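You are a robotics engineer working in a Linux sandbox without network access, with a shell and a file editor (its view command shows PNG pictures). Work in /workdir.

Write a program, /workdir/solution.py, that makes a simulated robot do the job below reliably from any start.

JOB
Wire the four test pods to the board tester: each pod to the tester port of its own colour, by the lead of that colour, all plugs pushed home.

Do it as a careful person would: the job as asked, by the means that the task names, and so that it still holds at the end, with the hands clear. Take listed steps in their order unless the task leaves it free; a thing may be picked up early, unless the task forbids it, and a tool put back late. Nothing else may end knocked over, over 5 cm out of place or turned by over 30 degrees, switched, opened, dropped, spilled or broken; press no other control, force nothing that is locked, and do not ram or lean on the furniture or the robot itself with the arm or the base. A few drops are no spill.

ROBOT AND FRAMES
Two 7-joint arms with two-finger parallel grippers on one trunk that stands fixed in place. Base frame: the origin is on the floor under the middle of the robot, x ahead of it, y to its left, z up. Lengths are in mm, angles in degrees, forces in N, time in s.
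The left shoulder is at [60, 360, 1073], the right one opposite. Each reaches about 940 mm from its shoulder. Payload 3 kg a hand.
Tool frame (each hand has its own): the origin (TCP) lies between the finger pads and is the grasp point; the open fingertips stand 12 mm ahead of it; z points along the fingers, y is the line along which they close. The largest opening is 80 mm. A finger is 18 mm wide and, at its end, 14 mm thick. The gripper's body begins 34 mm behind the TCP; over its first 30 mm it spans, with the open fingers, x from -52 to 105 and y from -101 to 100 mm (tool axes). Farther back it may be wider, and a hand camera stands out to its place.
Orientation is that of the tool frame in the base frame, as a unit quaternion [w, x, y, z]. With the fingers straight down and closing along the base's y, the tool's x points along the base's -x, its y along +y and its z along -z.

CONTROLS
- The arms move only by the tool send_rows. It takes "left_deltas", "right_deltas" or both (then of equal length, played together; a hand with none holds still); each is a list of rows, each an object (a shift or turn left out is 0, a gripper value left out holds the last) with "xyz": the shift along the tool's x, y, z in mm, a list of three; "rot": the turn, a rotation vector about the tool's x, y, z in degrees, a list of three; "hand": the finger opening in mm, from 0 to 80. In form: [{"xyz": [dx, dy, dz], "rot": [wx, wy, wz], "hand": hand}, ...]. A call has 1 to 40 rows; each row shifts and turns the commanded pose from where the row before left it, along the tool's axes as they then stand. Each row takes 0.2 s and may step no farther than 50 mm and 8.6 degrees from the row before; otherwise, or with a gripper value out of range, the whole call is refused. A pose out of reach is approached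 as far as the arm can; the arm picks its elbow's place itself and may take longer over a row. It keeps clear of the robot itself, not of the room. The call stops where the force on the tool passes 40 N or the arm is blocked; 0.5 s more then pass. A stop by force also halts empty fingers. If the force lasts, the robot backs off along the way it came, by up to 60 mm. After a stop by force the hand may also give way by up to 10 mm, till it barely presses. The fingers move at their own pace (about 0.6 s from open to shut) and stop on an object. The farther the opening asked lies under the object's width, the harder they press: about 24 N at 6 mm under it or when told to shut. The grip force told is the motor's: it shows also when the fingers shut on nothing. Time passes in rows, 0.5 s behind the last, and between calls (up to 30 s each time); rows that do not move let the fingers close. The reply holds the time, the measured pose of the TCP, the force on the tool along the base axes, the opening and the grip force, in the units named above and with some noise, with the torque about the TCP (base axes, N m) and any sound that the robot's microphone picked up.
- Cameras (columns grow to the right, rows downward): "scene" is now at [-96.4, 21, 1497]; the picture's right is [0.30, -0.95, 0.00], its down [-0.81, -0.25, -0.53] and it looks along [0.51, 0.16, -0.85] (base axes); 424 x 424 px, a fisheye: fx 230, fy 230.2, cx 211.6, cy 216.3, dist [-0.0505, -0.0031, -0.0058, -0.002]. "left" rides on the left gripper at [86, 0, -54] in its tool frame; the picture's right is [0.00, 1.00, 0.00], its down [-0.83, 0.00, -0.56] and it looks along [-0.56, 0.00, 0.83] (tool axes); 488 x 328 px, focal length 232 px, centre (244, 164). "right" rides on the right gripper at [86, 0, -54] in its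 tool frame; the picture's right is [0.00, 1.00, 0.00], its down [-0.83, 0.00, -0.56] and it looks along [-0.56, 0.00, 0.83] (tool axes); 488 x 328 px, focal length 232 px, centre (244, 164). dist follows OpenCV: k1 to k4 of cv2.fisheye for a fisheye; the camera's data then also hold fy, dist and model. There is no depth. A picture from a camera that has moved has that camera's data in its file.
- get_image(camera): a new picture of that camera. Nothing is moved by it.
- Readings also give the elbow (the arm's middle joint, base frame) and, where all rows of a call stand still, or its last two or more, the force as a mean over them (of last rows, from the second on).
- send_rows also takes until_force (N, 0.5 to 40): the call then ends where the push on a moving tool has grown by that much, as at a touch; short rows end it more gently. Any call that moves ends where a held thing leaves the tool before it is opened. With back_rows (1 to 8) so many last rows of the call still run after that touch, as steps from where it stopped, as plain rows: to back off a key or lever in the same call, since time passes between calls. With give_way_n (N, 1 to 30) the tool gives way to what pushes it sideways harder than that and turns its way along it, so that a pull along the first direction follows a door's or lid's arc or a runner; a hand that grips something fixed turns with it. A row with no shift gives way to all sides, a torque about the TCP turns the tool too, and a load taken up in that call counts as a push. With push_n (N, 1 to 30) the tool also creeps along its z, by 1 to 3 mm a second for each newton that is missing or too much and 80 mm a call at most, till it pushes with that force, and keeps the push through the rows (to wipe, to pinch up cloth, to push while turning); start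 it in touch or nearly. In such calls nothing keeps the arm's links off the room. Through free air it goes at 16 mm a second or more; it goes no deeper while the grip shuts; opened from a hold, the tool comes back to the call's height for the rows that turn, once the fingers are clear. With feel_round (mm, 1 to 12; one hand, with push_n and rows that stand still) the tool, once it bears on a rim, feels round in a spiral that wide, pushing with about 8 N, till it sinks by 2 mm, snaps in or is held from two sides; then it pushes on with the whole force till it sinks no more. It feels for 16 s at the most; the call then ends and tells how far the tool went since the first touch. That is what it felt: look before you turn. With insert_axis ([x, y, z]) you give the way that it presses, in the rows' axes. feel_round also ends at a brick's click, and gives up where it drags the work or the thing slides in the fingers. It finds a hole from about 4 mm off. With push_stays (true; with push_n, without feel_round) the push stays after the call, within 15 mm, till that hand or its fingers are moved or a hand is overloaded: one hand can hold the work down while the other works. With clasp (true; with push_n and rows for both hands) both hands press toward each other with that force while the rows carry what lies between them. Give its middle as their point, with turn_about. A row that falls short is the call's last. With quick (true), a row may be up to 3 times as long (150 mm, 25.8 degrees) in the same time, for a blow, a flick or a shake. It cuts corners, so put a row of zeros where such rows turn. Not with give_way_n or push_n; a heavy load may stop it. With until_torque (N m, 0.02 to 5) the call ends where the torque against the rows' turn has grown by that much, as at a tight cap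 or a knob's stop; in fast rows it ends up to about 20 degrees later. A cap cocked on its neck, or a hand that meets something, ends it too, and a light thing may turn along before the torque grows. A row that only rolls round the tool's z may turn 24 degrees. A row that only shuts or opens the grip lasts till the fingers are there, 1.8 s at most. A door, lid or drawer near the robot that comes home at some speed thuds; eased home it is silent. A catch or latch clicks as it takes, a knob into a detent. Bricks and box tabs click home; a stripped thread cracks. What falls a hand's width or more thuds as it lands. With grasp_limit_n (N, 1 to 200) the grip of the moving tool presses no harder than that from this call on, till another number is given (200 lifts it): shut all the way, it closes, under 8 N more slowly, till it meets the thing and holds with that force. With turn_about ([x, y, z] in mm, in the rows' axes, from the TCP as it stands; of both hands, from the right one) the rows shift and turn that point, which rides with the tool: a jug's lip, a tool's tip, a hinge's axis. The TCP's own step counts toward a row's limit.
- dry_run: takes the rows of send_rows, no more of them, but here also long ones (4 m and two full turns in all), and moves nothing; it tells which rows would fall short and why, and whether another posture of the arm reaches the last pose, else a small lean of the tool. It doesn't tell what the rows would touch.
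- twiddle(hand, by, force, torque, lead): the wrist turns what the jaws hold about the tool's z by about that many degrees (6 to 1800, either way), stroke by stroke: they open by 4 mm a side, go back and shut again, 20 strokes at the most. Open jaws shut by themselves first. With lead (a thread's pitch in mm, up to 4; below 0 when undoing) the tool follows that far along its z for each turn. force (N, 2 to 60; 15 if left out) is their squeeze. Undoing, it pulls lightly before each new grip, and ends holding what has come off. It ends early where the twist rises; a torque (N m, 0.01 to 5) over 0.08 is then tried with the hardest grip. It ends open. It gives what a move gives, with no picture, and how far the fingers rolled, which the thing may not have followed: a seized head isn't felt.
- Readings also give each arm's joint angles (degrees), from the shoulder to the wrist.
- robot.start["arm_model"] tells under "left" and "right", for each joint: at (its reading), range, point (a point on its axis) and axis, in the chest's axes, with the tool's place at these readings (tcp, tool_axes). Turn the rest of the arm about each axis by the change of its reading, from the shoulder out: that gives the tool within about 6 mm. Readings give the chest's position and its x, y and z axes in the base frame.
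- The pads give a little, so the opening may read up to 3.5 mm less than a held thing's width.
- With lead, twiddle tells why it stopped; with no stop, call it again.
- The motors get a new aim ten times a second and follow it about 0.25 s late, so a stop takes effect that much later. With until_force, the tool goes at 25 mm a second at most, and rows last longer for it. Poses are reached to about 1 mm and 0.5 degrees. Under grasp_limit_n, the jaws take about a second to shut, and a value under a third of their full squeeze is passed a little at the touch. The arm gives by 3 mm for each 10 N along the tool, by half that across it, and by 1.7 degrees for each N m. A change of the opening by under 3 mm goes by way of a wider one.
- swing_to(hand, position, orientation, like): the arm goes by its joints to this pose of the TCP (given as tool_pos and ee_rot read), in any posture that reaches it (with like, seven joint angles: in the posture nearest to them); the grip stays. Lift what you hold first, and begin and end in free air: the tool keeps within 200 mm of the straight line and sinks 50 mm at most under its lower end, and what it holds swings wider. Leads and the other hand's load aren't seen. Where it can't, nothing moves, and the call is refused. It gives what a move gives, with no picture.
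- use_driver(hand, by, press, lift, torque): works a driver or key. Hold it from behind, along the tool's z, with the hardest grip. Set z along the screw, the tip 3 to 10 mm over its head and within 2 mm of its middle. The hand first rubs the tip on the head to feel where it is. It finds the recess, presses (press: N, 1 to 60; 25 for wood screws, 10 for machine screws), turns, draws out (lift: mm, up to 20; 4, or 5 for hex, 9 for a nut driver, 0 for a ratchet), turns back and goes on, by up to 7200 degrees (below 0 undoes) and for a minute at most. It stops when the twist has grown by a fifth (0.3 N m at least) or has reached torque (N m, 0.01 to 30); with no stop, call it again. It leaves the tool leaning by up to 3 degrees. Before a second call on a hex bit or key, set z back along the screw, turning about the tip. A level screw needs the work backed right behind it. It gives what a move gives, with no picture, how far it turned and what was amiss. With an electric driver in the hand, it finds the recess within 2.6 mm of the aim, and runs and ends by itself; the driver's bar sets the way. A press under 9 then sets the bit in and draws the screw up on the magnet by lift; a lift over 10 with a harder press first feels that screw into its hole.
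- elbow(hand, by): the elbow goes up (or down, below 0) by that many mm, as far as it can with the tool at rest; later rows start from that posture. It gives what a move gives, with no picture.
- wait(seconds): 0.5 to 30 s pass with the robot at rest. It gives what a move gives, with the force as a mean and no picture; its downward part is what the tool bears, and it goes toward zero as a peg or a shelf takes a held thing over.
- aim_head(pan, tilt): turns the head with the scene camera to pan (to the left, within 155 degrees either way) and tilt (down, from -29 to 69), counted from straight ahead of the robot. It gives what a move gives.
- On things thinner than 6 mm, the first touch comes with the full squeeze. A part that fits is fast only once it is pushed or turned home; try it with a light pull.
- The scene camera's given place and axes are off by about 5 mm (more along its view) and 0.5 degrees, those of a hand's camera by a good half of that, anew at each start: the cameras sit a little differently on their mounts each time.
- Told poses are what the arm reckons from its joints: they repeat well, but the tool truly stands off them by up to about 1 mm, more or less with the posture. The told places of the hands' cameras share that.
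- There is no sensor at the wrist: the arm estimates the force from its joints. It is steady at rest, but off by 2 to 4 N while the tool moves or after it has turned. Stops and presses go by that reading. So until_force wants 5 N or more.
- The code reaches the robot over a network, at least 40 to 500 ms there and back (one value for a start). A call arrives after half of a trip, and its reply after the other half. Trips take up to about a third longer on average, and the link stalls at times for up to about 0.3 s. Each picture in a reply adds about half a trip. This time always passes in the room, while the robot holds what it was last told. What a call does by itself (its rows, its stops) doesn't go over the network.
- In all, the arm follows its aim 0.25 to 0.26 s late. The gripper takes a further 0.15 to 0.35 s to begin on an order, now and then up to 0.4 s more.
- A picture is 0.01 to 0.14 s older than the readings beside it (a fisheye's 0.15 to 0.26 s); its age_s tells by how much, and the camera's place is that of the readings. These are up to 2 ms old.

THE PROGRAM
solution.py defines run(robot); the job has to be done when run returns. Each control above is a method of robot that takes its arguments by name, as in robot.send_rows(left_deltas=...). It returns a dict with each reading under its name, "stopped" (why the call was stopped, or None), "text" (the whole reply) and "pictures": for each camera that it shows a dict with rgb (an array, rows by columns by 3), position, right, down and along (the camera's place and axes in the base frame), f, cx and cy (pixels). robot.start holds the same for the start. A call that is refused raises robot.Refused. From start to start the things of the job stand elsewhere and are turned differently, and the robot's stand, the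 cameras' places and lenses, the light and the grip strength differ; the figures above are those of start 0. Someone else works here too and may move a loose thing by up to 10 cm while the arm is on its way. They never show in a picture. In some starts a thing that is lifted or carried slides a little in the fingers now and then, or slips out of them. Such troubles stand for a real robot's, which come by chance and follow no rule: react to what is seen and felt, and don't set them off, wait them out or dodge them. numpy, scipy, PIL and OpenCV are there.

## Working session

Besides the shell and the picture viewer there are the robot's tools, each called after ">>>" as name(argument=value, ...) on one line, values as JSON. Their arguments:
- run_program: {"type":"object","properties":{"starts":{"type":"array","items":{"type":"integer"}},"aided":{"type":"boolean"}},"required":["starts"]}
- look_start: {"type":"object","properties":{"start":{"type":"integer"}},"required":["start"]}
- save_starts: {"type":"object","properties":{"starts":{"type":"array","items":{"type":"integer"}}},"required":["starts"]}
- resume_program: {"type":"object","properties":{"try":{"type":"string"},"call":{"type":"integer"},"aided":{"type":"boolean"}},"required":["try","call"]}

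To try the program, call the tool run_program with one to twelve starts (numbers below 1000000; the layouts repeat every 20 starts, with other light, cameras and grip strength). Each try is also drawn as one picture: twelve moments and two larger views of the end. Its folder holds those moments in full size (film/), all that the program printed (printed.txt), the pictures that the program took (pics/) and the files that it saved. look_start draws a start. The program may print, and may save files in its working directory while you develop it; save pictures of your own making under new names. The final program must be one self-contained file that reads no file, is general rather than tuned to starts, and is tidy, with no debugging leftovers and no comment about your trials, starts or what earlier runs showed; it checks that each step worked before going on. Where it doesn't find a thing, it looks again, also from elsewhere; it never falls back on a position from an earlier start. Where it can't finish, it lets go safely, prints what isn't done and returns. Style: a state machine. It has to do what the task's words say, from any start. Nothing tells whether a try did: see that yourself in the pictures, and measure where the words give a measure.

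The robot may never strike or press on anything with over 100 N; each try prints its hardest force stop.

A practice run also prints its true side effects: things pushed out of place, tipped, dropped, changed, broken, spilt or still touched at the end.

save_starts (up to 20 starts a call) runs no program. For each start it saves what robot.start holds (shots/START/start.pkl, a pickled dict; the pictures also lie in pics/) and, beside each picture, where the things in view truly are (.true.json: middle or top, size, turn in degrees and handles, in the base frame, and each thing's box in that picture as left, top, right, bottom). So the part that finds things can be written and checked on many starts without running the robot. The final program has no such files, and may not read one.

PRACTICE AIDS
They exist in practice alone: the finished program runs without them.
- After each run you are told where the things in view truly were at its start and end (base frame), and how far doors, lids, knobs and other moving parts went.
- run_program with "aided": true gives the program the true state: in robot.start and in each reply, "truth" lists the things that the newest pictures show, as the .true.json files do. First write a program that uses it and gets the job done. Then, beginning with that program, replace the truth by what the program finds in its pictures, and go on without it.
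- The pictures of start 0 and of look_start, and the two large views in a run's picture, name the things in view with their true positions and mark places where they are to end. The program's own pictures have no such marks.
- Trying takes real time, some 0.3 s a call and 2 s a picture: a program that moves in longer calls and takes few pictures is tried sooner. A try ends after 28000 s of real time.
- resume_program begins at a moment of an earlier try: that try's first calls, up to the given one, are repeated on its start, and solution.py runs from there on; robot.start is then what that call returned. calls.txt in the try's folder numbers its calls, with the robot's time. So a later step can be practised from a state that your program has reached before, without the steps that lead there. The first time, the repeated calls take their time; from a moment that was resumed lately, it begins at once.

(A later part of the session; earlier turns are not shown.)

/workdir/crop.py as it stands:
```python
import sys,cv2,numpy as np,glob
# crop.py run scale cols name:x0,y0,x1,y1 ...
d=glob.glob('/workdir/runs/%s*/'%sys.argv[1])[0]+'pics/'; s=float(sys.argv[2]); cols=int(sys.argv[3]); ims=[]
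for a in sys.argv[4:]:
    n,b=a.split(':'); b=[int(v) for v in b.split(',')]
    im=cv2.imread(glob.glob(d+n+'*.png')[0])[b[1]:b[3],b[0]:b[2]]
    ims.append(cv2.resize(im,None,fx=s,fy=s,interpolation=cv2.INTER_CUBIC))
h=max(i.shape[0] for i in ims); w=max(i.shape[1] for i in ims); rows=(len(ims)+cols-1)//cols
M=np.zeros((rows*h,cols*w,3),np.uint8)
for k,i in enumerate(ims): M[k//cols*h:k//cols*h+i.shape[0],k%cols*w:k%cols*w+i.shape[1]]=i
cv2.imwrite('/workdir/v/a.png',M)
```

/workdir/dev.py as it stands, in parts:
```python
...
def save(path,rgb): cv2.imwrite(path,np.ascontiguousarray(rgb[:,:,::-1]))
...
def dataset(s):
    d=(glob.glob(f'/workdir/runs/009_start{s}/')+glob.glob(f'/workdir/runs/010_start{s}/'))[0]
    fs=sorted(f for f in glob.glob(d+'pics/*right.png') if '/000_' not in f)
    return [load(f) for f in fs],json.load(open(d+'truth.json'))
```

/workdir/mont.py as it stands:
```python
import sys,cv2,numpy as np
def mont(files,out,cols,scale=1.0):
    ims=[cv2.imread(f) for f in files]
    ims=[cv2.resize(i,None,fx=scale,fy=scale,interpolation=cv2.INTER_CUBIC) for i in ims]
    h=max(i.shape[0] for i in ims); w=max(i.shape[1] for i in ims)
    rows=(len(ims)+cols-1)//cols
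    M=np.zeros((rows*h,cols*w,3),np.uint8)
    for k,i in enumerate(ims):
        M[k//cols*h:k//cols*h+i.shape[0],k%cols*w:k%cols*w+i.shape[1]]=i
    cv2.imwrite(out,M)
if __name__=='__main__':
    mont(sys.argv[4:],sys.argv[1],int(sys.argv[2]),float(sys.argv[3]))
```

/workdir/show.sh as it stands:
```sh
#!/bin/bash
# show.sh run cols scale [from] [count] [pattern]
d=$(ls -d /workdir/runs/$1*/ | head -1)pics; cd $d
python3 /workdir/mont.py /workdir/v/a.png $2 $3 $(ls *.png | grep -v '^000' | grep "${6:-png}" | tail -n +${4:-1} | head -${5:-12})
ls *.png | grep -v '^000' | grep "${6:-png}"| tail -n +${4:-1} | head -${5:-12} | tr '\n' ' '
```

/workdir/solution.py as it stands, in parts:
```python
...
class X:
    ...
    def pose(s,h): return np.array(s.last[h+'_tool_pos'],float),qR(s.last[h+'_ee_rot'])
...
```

View /workdir/v/a.png

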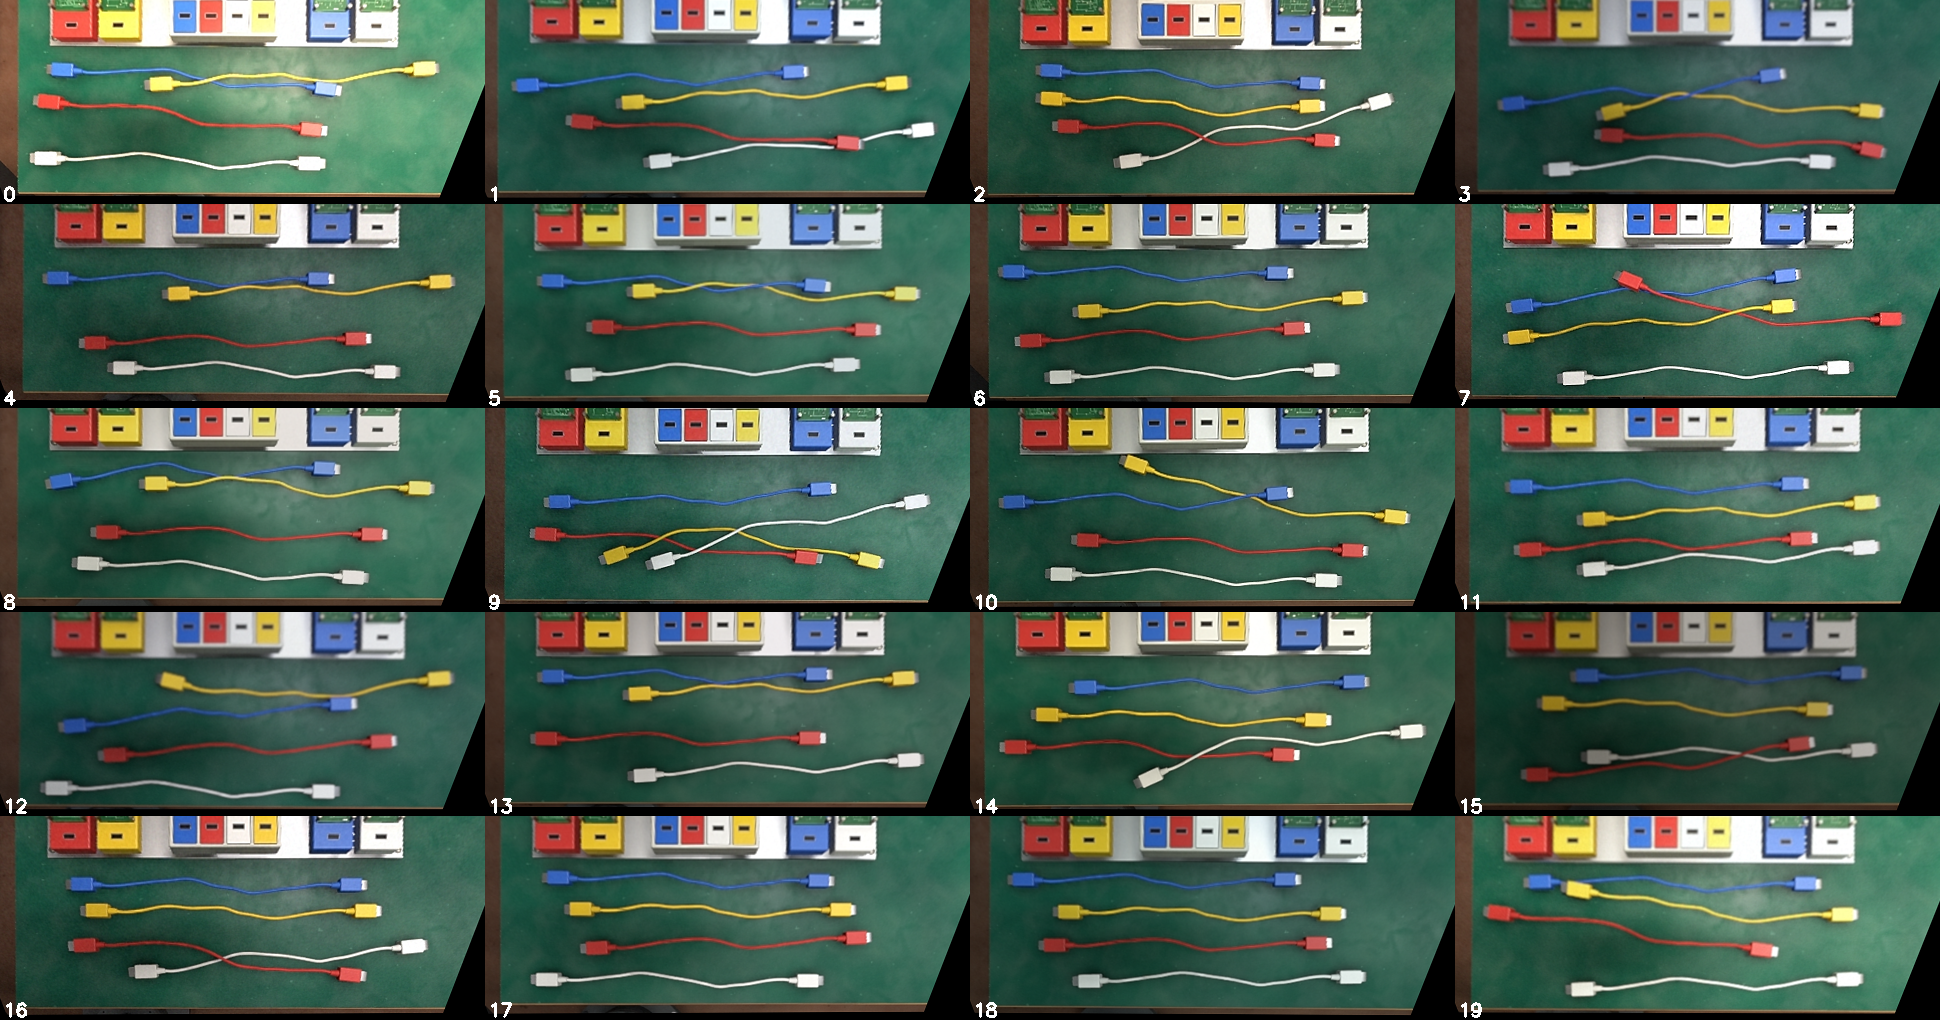

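```bash
cd /workdir; mkdir -p src
cat > src/a_geom.py <<'E'
"""Wires four test pods to a board tester with the leads of their colours.

The right hand does the work. It finds the sockets and calibrates its camera on
them, takes each plug off the bench with the fingers leaning, turns it upright
and pushes it home. Lengths are in mm, angles in degrees, forces in N.
"""
import itertools
from dataclasses import dataclass, field

import cv2
import numpy as np
from scipy import ndimage
from scipy.optimize import least_squares
from scipy.spatial import cKDTree
from scipy.spatial.transform import Rotation

UP = np.array([0.0, 0.0, 1.0])
COLOURS = ("red", "yellow", "blue", "white")


# ---------------------------------------------------------------- geometry

def unit(v):
    v = np.asarray(v, float)
    return v / (np.linalg.norm(v, axis=-1, keepdims=True) + 1e-12)


def level(v):
    """The horizontal direction of a vector."""
    return unit([v[0], v[1], 0.0])


def at_height(p, z):
    return np.array([p[0], p[1], z], float)


def turn(axis, degrees):
    return Rotation.from_rotvec(unit(axis) * np.radians(degrees)).as_matrix()


def angle_between(a, b):
    return np.degrees(np.arccos(np.clip(unit(a) @ unit(b), -1.0, 1.0)))


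@dataclass
class Pose:
    """A frame: its origin p and its axes, the columns of R."""
    p: np.ndarray
    R: np.ndarray

    def __matmul__(self, other):
        return Pose(self.p + self.R @ other.p, self.R @ other.R)

    def inverse(self):
        return Pose(-self.R.T @ self.p, self.R.T)

    def to_world(self, points):
        return np.asarray(points, float) @ self.R.T + self.p

    def to_local(self, points):
        return (np.asarray(points, float) - self.p) @ self.R

    def shifted(self, by):
        return Pose(self.p + by, self.R)

    def gap(self, other):
        """The distance and the angle to another pose."""
        angle = Rotation.from_matrix(self.R.T @ other.R).magnitude()
        return float(np.linalg.norm(self.p - other.p)), float(np.degrees(angle))

    def toward(self, other, share):
        spin = Rotation.from_matrix(self.R.T @ other.R).as_rotvec()
        return Pose(self.p + (other.p - self.p) * share,
                    self.R @ Rotation.from_rotvec(spin * share).as_matrix())


def small_move(x):
    """The pose given by a shift (mm) and a rotation vector (degrees)."""
    return Pose(np.array(x[:3], float), Rotation.from_rotvec(np.radians(x[3:6])).as_matrix())


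def leaning(heading, lean, roll=0.0):
    """Tool axes with the camera's side toward `heading`. The fingers point down,
    leaning toward `heading` by `lean`; `roll` turns all that about `heading`."""
    s, c = np.sin(np.radians(lean)), np.cos(np.radians(lean))
    x, z = heading * c + UP * s, heading * s - UP * c
    return turn(heading, roll) @ np.stack([x, np.cross(z, x), z], axis=1)


class View:
    """A picture of the hand's camera, with that camera's told place."""

    def __init__(self, picture):
        self.rgb = np.asarray(picture["rgb"], np.float32)
        self.f = float(picture["f"])
        self.middle = np.array([picture["cx"], picture["cy"]], float) - 0.5
        axes = np.stack([picture["right"], picture["down"], picture["along"]], axis=1)
        self.told = Pose(np.array(picture["position"], float), Rotation.from_matrix(axes).as_matrix())
        self.camera = self.told
        self.tool = None
        self.opening = 80.0

    def correct(self, mount):
        self.camera = self.told @ mount

    def project(self, points):
        q = self.camera.to_local(points)
        return self.middle + self.f * q[..., :2] / np.maximum(q[..., 2:], 1e-3)

    def rays(self, pixels):
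        q = (np.asarray(pixels, float) - self.middle) / self.f
        return np.concatenate([q, np.ones_like(q[..., :1])], axis=-1) @ self.camera.R.T

    def on_plane(self, pixels, z):
        rays = self.rays(pixels)
        return self.camera.p + rays * ((z - self.camera.p[2]) / rays[..., 2:])

    def holds(self, pixels, border=2):
        rows, columns = self.rgb.shape[:2]
        x, y = pixels[..., 0], pixels[..., 1]
        return (x > border) & (x < columns - 1 - border) & (y > border) & (y < rows - 1 - border)


def sample(image, pixels):
    """Image values at a two-dimensional array of pixel positions."""
    pixels = np.clip(pixels, -1e4, 1e4).astype(np.float32)
    return cv2.remap(image, pixels[..., 0], pixels[..., 1], cv2.INTER_LINEAR)
E
cat > src/b_rig.py <<'E'


# ---------------------------------------------------------------- the rig

# Sockets in the rig's frame: x along the row, y away from the robot, z up from the bench.
SOCKETS = np.array([[x, 0.0, 22.0] if abs(x) > 100 else [x, 9.0, 28.0]
                    for x in (-190.0, -132.0, -48.0, -16.0, 16.0, 48.0, 132.0, 190.0)])
SLOT = (12.8, 5.4)


def dark_spots(view):
    """Small dark spots that are bright all round: what sockets look like from afar."""
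    value = cv2.GaussianBlur(view.rgb.max(axis=2), (0, 0), 0.7)
    closed = cv2.morphologyEx(value, cv2.MORPH_CLOSE, cv2.getStructuringElement(cv2.MORPH_ELLIPSE, (9, 9)))
    depth = cv2.GaussianBlur((closed - value) / (closed + 30.0), (0, 0), 1.0)
    rows, columns = np.nonzero((depth == ndimage.maximum_filter(depth, 7)) & (depth > 0.1))
    spots = np.stack([columns, rows], axis=1).astype(float)
    if len(spots) == 0:
        return spots
    angles = np.linspace(0, 2 * np.pi, 16, endpoint=False)
    ring = sample(value, spots[:, None] + 6.5 * np.stack([np.cos(angles), np.sin(angles)], axis=1))
    rise = (np.quantile(ring, 0.1, axis=1) - value[rows, columns]) / (np.median(ring, axis=1) + 30.0)
    best = np.argsort(-rise)[:30]
    return spots[best[rise[best] > 0.1]]


def find_rig(view):
    """The rig's frame from the pattern of its sockets in one picture, or None."""
    spots = dark_spots(view)
    rays = view.rays(spots) if len(spots) else np.zeros((0, 3))
    spots, rays = spots[rays[:, 2] < -0.3], rays[rays[:, 2] < -0.3]
    if len(spots) < 6:
        return None
    slopes = rays / -rays[:, 2:]
    tree = cKDTree(spots)
    best = (0.0, None, None)
    for (i, j), (a, b) in itertools.product(itertools.product((0, 1), (6, 7)),
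                                            itertools.permutations(range(len(spots)), 2)):
        drop = (SOCKETS[j, 0] - SOCKETS[i, 0]) / np.linalg.norm(slopes[b] - slopes[a])
        along = unit(slopes[b] - slopes[a])
        axes = np.stack([along, np.cross(UP, along), UP], axis=1)
        rig = Pose(view.camera.p + drop * slopes[a] - axes @ SOCKETS[i], axes)
        if not 200 < drop < 800 or rig.p[:2] @ axes[:2, 1] < 0:
            continue
        miss, nearest = tree.query(view.project(rig.to_world(SOCKETS)))
        score = np.clip(1 - (miss / 3.0) ** 2, 0, 1).sum()
        if score > best[0]:
            best = (score, rig, (miss < 3.0, spots[nearest]))
    score, rig, match = best
    if score < 5.0:
        return None
    found, pixels = match

    def moved(x):
        return rig @ small_move([*x[:3], 0, 0, x[3]])

    fit = least_squares(lambda x: (view.project(moved(x).to_world(SOCKETS)) - pixels)[found].ravel(), np.zeros(4))
    return moved(fit.x)


def find_slot(view, guess, axes, reach):
    """The pixel of the middle of the slot that lies within `reach` of `guess`, or None."""
    step, half = 0.25, np.array([10.0, 6.5])
    sight = unit(view.camera.p - guess)
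    blur = 0.8 * np.linalg.norm(view.camera.p - guess) / view.f
    if sight[2] < 0.25:
        return None
    xs, ys = (np.arange(-h - reach, h + reach + step / 2, step) for h in half)
    pixels = view.project(guess + xs[None, :, None] * axes[:, 0] + ys[:, None, None] * axes[:, 1])
    if not view.holds(pixels).all():
        return None
    patch = sample(view.rgb.max(axis=2), pixels)
    tx, ty = (np.arange(-h, h + step / 2, step) for h in half)
    slot = (abs(tx)[None, :] < SLOT[0] / 2) & (abs(ty)[:, None] < SLOT[1] / 2)
    template = cv2.GaussianBlur(1 - slot.astype(np.float32), (0, 0), blur / step)
    match = cv2.matchTemplate(patch, template, cv2.TM_CCOEFF_NORMED)
    row, column = np.unravel_index(match.argmax(), match.shape)
    if match[row, column] < 0.8 or not (0 < row < match.shape[0] - 1 and 0 < column < match.shape[1] - 1):
        return None

    def peak(a, b, c):
        return 0.5 * (a - c) / min(a - 2 * b + c, -1e-9)

    dx = (column + peak(*match[row, column - 1:column + 2])) * step - reach
    dy = (row + peak(*match[row - 1:row + 2, column])) * step - reach
    return view.project(guess + dx * axes[:, 0] + dy * axes[:, 1])


def calibrate(views, rig):
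    """Fits the rig's frame and the error of the camera's mount to the slots in all views.
    Returns the frame, the mount and how often each socket was seen."""
    x = np.zeros(10)

    def unpack(x):
        return rig @ small_move([*x[:3], 0, 0, x[3]]), small_move(x[4:])

    def misses(x):
        frame, mount = unpack(x)
        places, out = frame.to_world(SOCKETS), [x[4:7] / 10.0, x[7:] / 1.0]
        for view, indices, pixels in seen:
            view.correct(mount)
            out.append((view.project(places[indices]) - pixels).ravel())
        return np.concatenate(out)

    for reach in (11.0, 4.0):
        frame, mount = unpack(x)
        seen, counts = [], np.zeros(len(SOCKETS), int)
        for view in views:
            view.correct(mount)
            slots = [find_slot(view, place, frame.R, reach) for place in frame.to_world(SOCKETS)]
            indices = [i for i, slot in enumerate(slots) if slot is not None]
            if indices:
                seen.append((view, indices, np.array([slots[i] for i in indices])))
                counts[indices] += 1
        x = least_squares(misses, x, loss="soft_l1", f_scale=0.5).x
    spread = float(np.median(abs(misses(x))))
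    frame, mount = unpack(x)
    for view in views:
        view.correct(mount)
    return frame, mount, counts, spread
E
cat > t_rig.py <<'E'
import time,sys
from dev import *
import dev
exec(open('src/a_geom.py').read()+open('src/b_rig.py').read())
for s in range(20):
    ps,t=dataset(s); vs=[View(p) for p in ps]; t0=time.time()
    rs=[find_rig(v) for v in vs[:2]]
    f=lambda r: None if r is None else (round(r.p@U-t['uc'],1),round(r.p@V-t['vr'],1),round(r.p[2],1),round(np.degrees(np.arctan2(r.R[1,0],r.R[0,0])),2))
    r=[q for q in rs if q is not None][0]; t1=time.time()
    fr,m,c,sp=calibrate(vs,r)
    print(s,*[str(f(q)).replace('np.float64','') .replace('(','').replace(')','')+' |' for q in rs+[fr]],m.p.round(1),np.degrees(Rotation.from_matrix(m.R).as_rotvec()).round(2),c,round(sp,2),round(t1-t0,1),round(time.time()-t1,1))
E
python3 t_rig.py
```

```text
0 -2.1, -8.1, 762.6, -45.19 | -2.5, -6.3, 760.5, -45.18 | 0.9, -5.1, 760.5, -45.05 | [-0.7  3.2  0.5] [ 0.03 -0.06 -0.12] [7 8 9 9 9 8 6 7] 0.07 0.5 1.6
1 None | -3.9, -3.4, 762.9, -44.94 | -0.9, -5.6, 760.4, -45.05 | [-0.3  0.   0.7] [ 0.1  -0.4  -0.18] [ 8  8  9  9 10  8  6  7] 0.13 0.5 1.6
2 None | -6.0, -5.1, 751.0, -44.93 | 0.1, -6.5, 760.1, -44.99 | [-1.4  2.8 -5.3] [-0.46 -0.39 -0.12] [ 8  8  9  9 10  8  6  7] 0.09 0.5 1.6
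3 None | 1.3, -6.9, 756.0, -45.03 | -0.1, -5.4, 759.7, -44.99 | [ 1.   0.4 -4.7] [-0.19  0.1   0.1 ] [ 8  8  9  9 11  9  7  7] 0.1 0.5 1.7
4 None | 4.8, -4.8, 759.1, -45.12 | 1.9, -5.7, 760.4, -45.04 | [-0.9 -0.4 -5.1] [ 0.12  0.26 -0.13] [ 8  8  9  9 10  8  6  7] 0.06 0.5 1.6
5 None | -0.9, -5.4, 758.8, -44.7 | -0.4, -6.9, 760.1, -44.92 | [-1.2  0.4 -1.4] [0.05 0.01 0.24] [ 8  8 10  9 11  9  7  7] 0.11 0.5 1.7
6 -1.2, -5.3, 758.0, -44.7 | -1.0, -6.5, 762.5, -44.68 | 0.4, -6.5, 759.8, -45.01 | [-0.5  0.6 -0.1] [ 0.09 -0.1   0.26] [ 8  8  9  9 10  8  6  7] 0.08 0.5 1.7
7 -1.9, -3.1, 759.6, -45.12 | None | -0.0, -5.6, 760.5, -45.05 | [-1.   1.2  0.9] [ 0.18 -0.03 -0.09] [ 8  8  9  9 10  8  6  7] 0.08 0.5 1.6
8 None | 2.3, -3.2, 761.7, -45.13 | 1.9, -6.5, 760.4, -45.03 | [-0.9 -2.6 -0.3] [ 0.09 -0.09 -0.09] [ 8  9 10  9  9  9  6  6] 0.05 0.5 1.7
9 0.2, -3.5, 753.8, -45.22 | -2.2, -5.8, 758.9, -45.14 | 1.0, -6.2, 760.0, -45.08 | [-1.   2.4 -3.5] [ 0.   -0.12 -0.08] [ 8  8  9  9 10  8  6  7] 0.08 0.5 1.7
10 -0.5, -8.2, 760.3, -44.6 | -1.0, -7.1, 761.7, -44.77 | 0.3, -6.5, 760.0, -44.92 | [-1.7 -0.5  0.8] [-0.13  0.18  0.31] [ 8  8  9  9 11 10  7  7] 0.09 0.5 1.7
11 None | -0.3, -8.7, 770.0, -44.89 | 0.7, -6.0, 760.1, -45.02 | [ 1.3 -0.3  8.8] [ 0.34 -0.03  0.04] [ 8  8  8 11 11  9  7  6] 0.09 0.5 1.4
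12 None | 1.9, -12.3, 764.2, -45.22 | 0.6, -6.1, 759.6, -44.99 | [1.6 0.7 4.7] [ 0.02  0.39 -0.27] [ 8  8  9 10 11  9  7  6] 0.11 0.7 1.6
13 None | 0.8, -5.0, 760.6, -45.05 | 0.8, -5.2, 760.3, -45.01 | [-1.  -1.4 -1. ] [-0.14  0.15  0.09] [ 8  8  9 10 10  9  7  7] 0.09 0.5 1.6
14 -0.0, -5.7, 764.4, -44.52 | -1.8, -6.2, 768.5, -44.69 | 0.4, -6.9, 760.2, -45.05 | [-0.6 -0.5  5. ] [ 0.35 -0.13  0.26] [ 8  8  9 10 10  8  7  7] 0.11 0.5 1.6
15 None | 3.2, -6.7, 760.0, -44.87 | 0.5, -7.0, 760.3, -44.96 | [ 1.4  0.3 -0.3] [0.23 0.05 0.06] [ 7  8  9 10 11  9  7  7] 0.08 0.5 1.6
16 1.9, -4.6, 765.3, -44.96 | 1.2, -5.8, 769.5, -44.95 | 1.5, -6.5, 760.3, -45.02 | [-0.5 -1.   5.1] [ 0.45  0.01 -0.06] [ 8  8  9 11 10  7  7  7] 0.1 0.5 1.7
17 None | -1.9, 0.1, 757.4, -45.21 | -1.4, -5.3, 759.9, -45.02 | [-1.  -2.  -5.3] [-0.01 -0.42 -0.26] [ 8  8  9  9 10  8  7  7] 0.09 0.6 1.7
18 None | 1.3, -5.6, 758.7, -45.43 | 1.0, -6.6, 760.9, -45.07 | [-2.3  1.5 -3.1] [ 0.14  0.22 -0.32] [ 7  8  9  9 10  8  7  8] 0.1 0.5 1.7
19 None | -3.3, -9.4, 763.0, -45.31 | -0.6, -6.4, 760.2, -45.07 | [-0.7  0.7  2. ] [-0.12  0.24 -0.28] [ 8  8  9  9 10  8  7  7] 0.09 0.5 1.6
```

```bash
cd /workdir; cat > t_rig2.py <<'E'
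import time,sys
from dev import *
exec(open('src/a_geom.py').read()+open('src/b_rig.py').read())
out=[];cal={}
for s in range(20):
    ps,t=dataset(s); vs=[View(p) for p in ps]
    r=[q for q in [find_rig(v) for v in vs[:2]] if q is not None][0]
    fr,m,c,sp=calibrate(vs,r); cal[s]=(fr.p,fr.R,m.p,m.R)
    L=[]
    for P in fr.to_world(SOCKETS):
        ob=[(v,find_slot(v,P,fr.R,3)) for v in vs]; ob=[o for o in ob if o[1] is not None]
        X=least_squares(lambda X:np.concatenate([v.project(X)-q for v,q in ob]),P,loss='soft_l1',f_scale=.5).x
        L.append(fr.to_local(X))
    out.append(L)
print(np.mean(out,0).round(2).T); print(np.std(out,0).round(2).T)
pickle.dump(cal,open('cal.pkl','wb'))
rows=[]
for s in (0,3,5,9,12,15,18):
    ps,t=dataset(s); row=[]
    for k in (3,5,6,7,8,9,10):
        v=View(ps[k]); v.correct(Pose(*cal[s][2:]))
        c=[np.array(q['centre']) for q in t['truth'][k] if q['name']=='white plug']
        c=[v.project(q) for q in c]; c=[q for q in c if v.holds(q,30)]
        if c:
            x,y=c[0].astype(int); row.append(cv2.resize(ps[k]['rgb'][y-30:y+30,x-30:x+30],None,fx=3,fy=3,interpolation=cv2.INTER_CUBIC))
    rows+=row
rows=rows[:30]; rows+=[rows[0]*0]*(30-len(rows))
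save('v/a.png',np.vstack([np.hstack(rows[i:i+10]) for i in range(0,30,10)]))
E
python3 t_rig2.py
```

```text
[[-1.8996e+02 -1.3199e+02 -4.8000e+01 -1.6020e+01  1.5960e+01  4.8030e+01
   1.3198e+02  1.9001e+02]
 [-0.0000e+00 -3.0000e-02  8.9900e+00  8.9800e+00  9.0500e+00  9.0300e+00
  -9.0000e-02 -1.0000e-02]
 [ 2.1970e+01  2.2000e+01  2.7990e+01  2.8050e+01  2.8030e+01  2.8010e+01
   2.2110e+01  2.1940e+01]]
[[0.08 0.07 0.05 0.05 0.03 0.06 0.11 0.12]
 [0.06 0.06 0.04 0.07 0.07 0.06 0.08 0.09]
 [0.14 0.1  0.07 0.07 0.08 0.1  0.12 0.14]]
```

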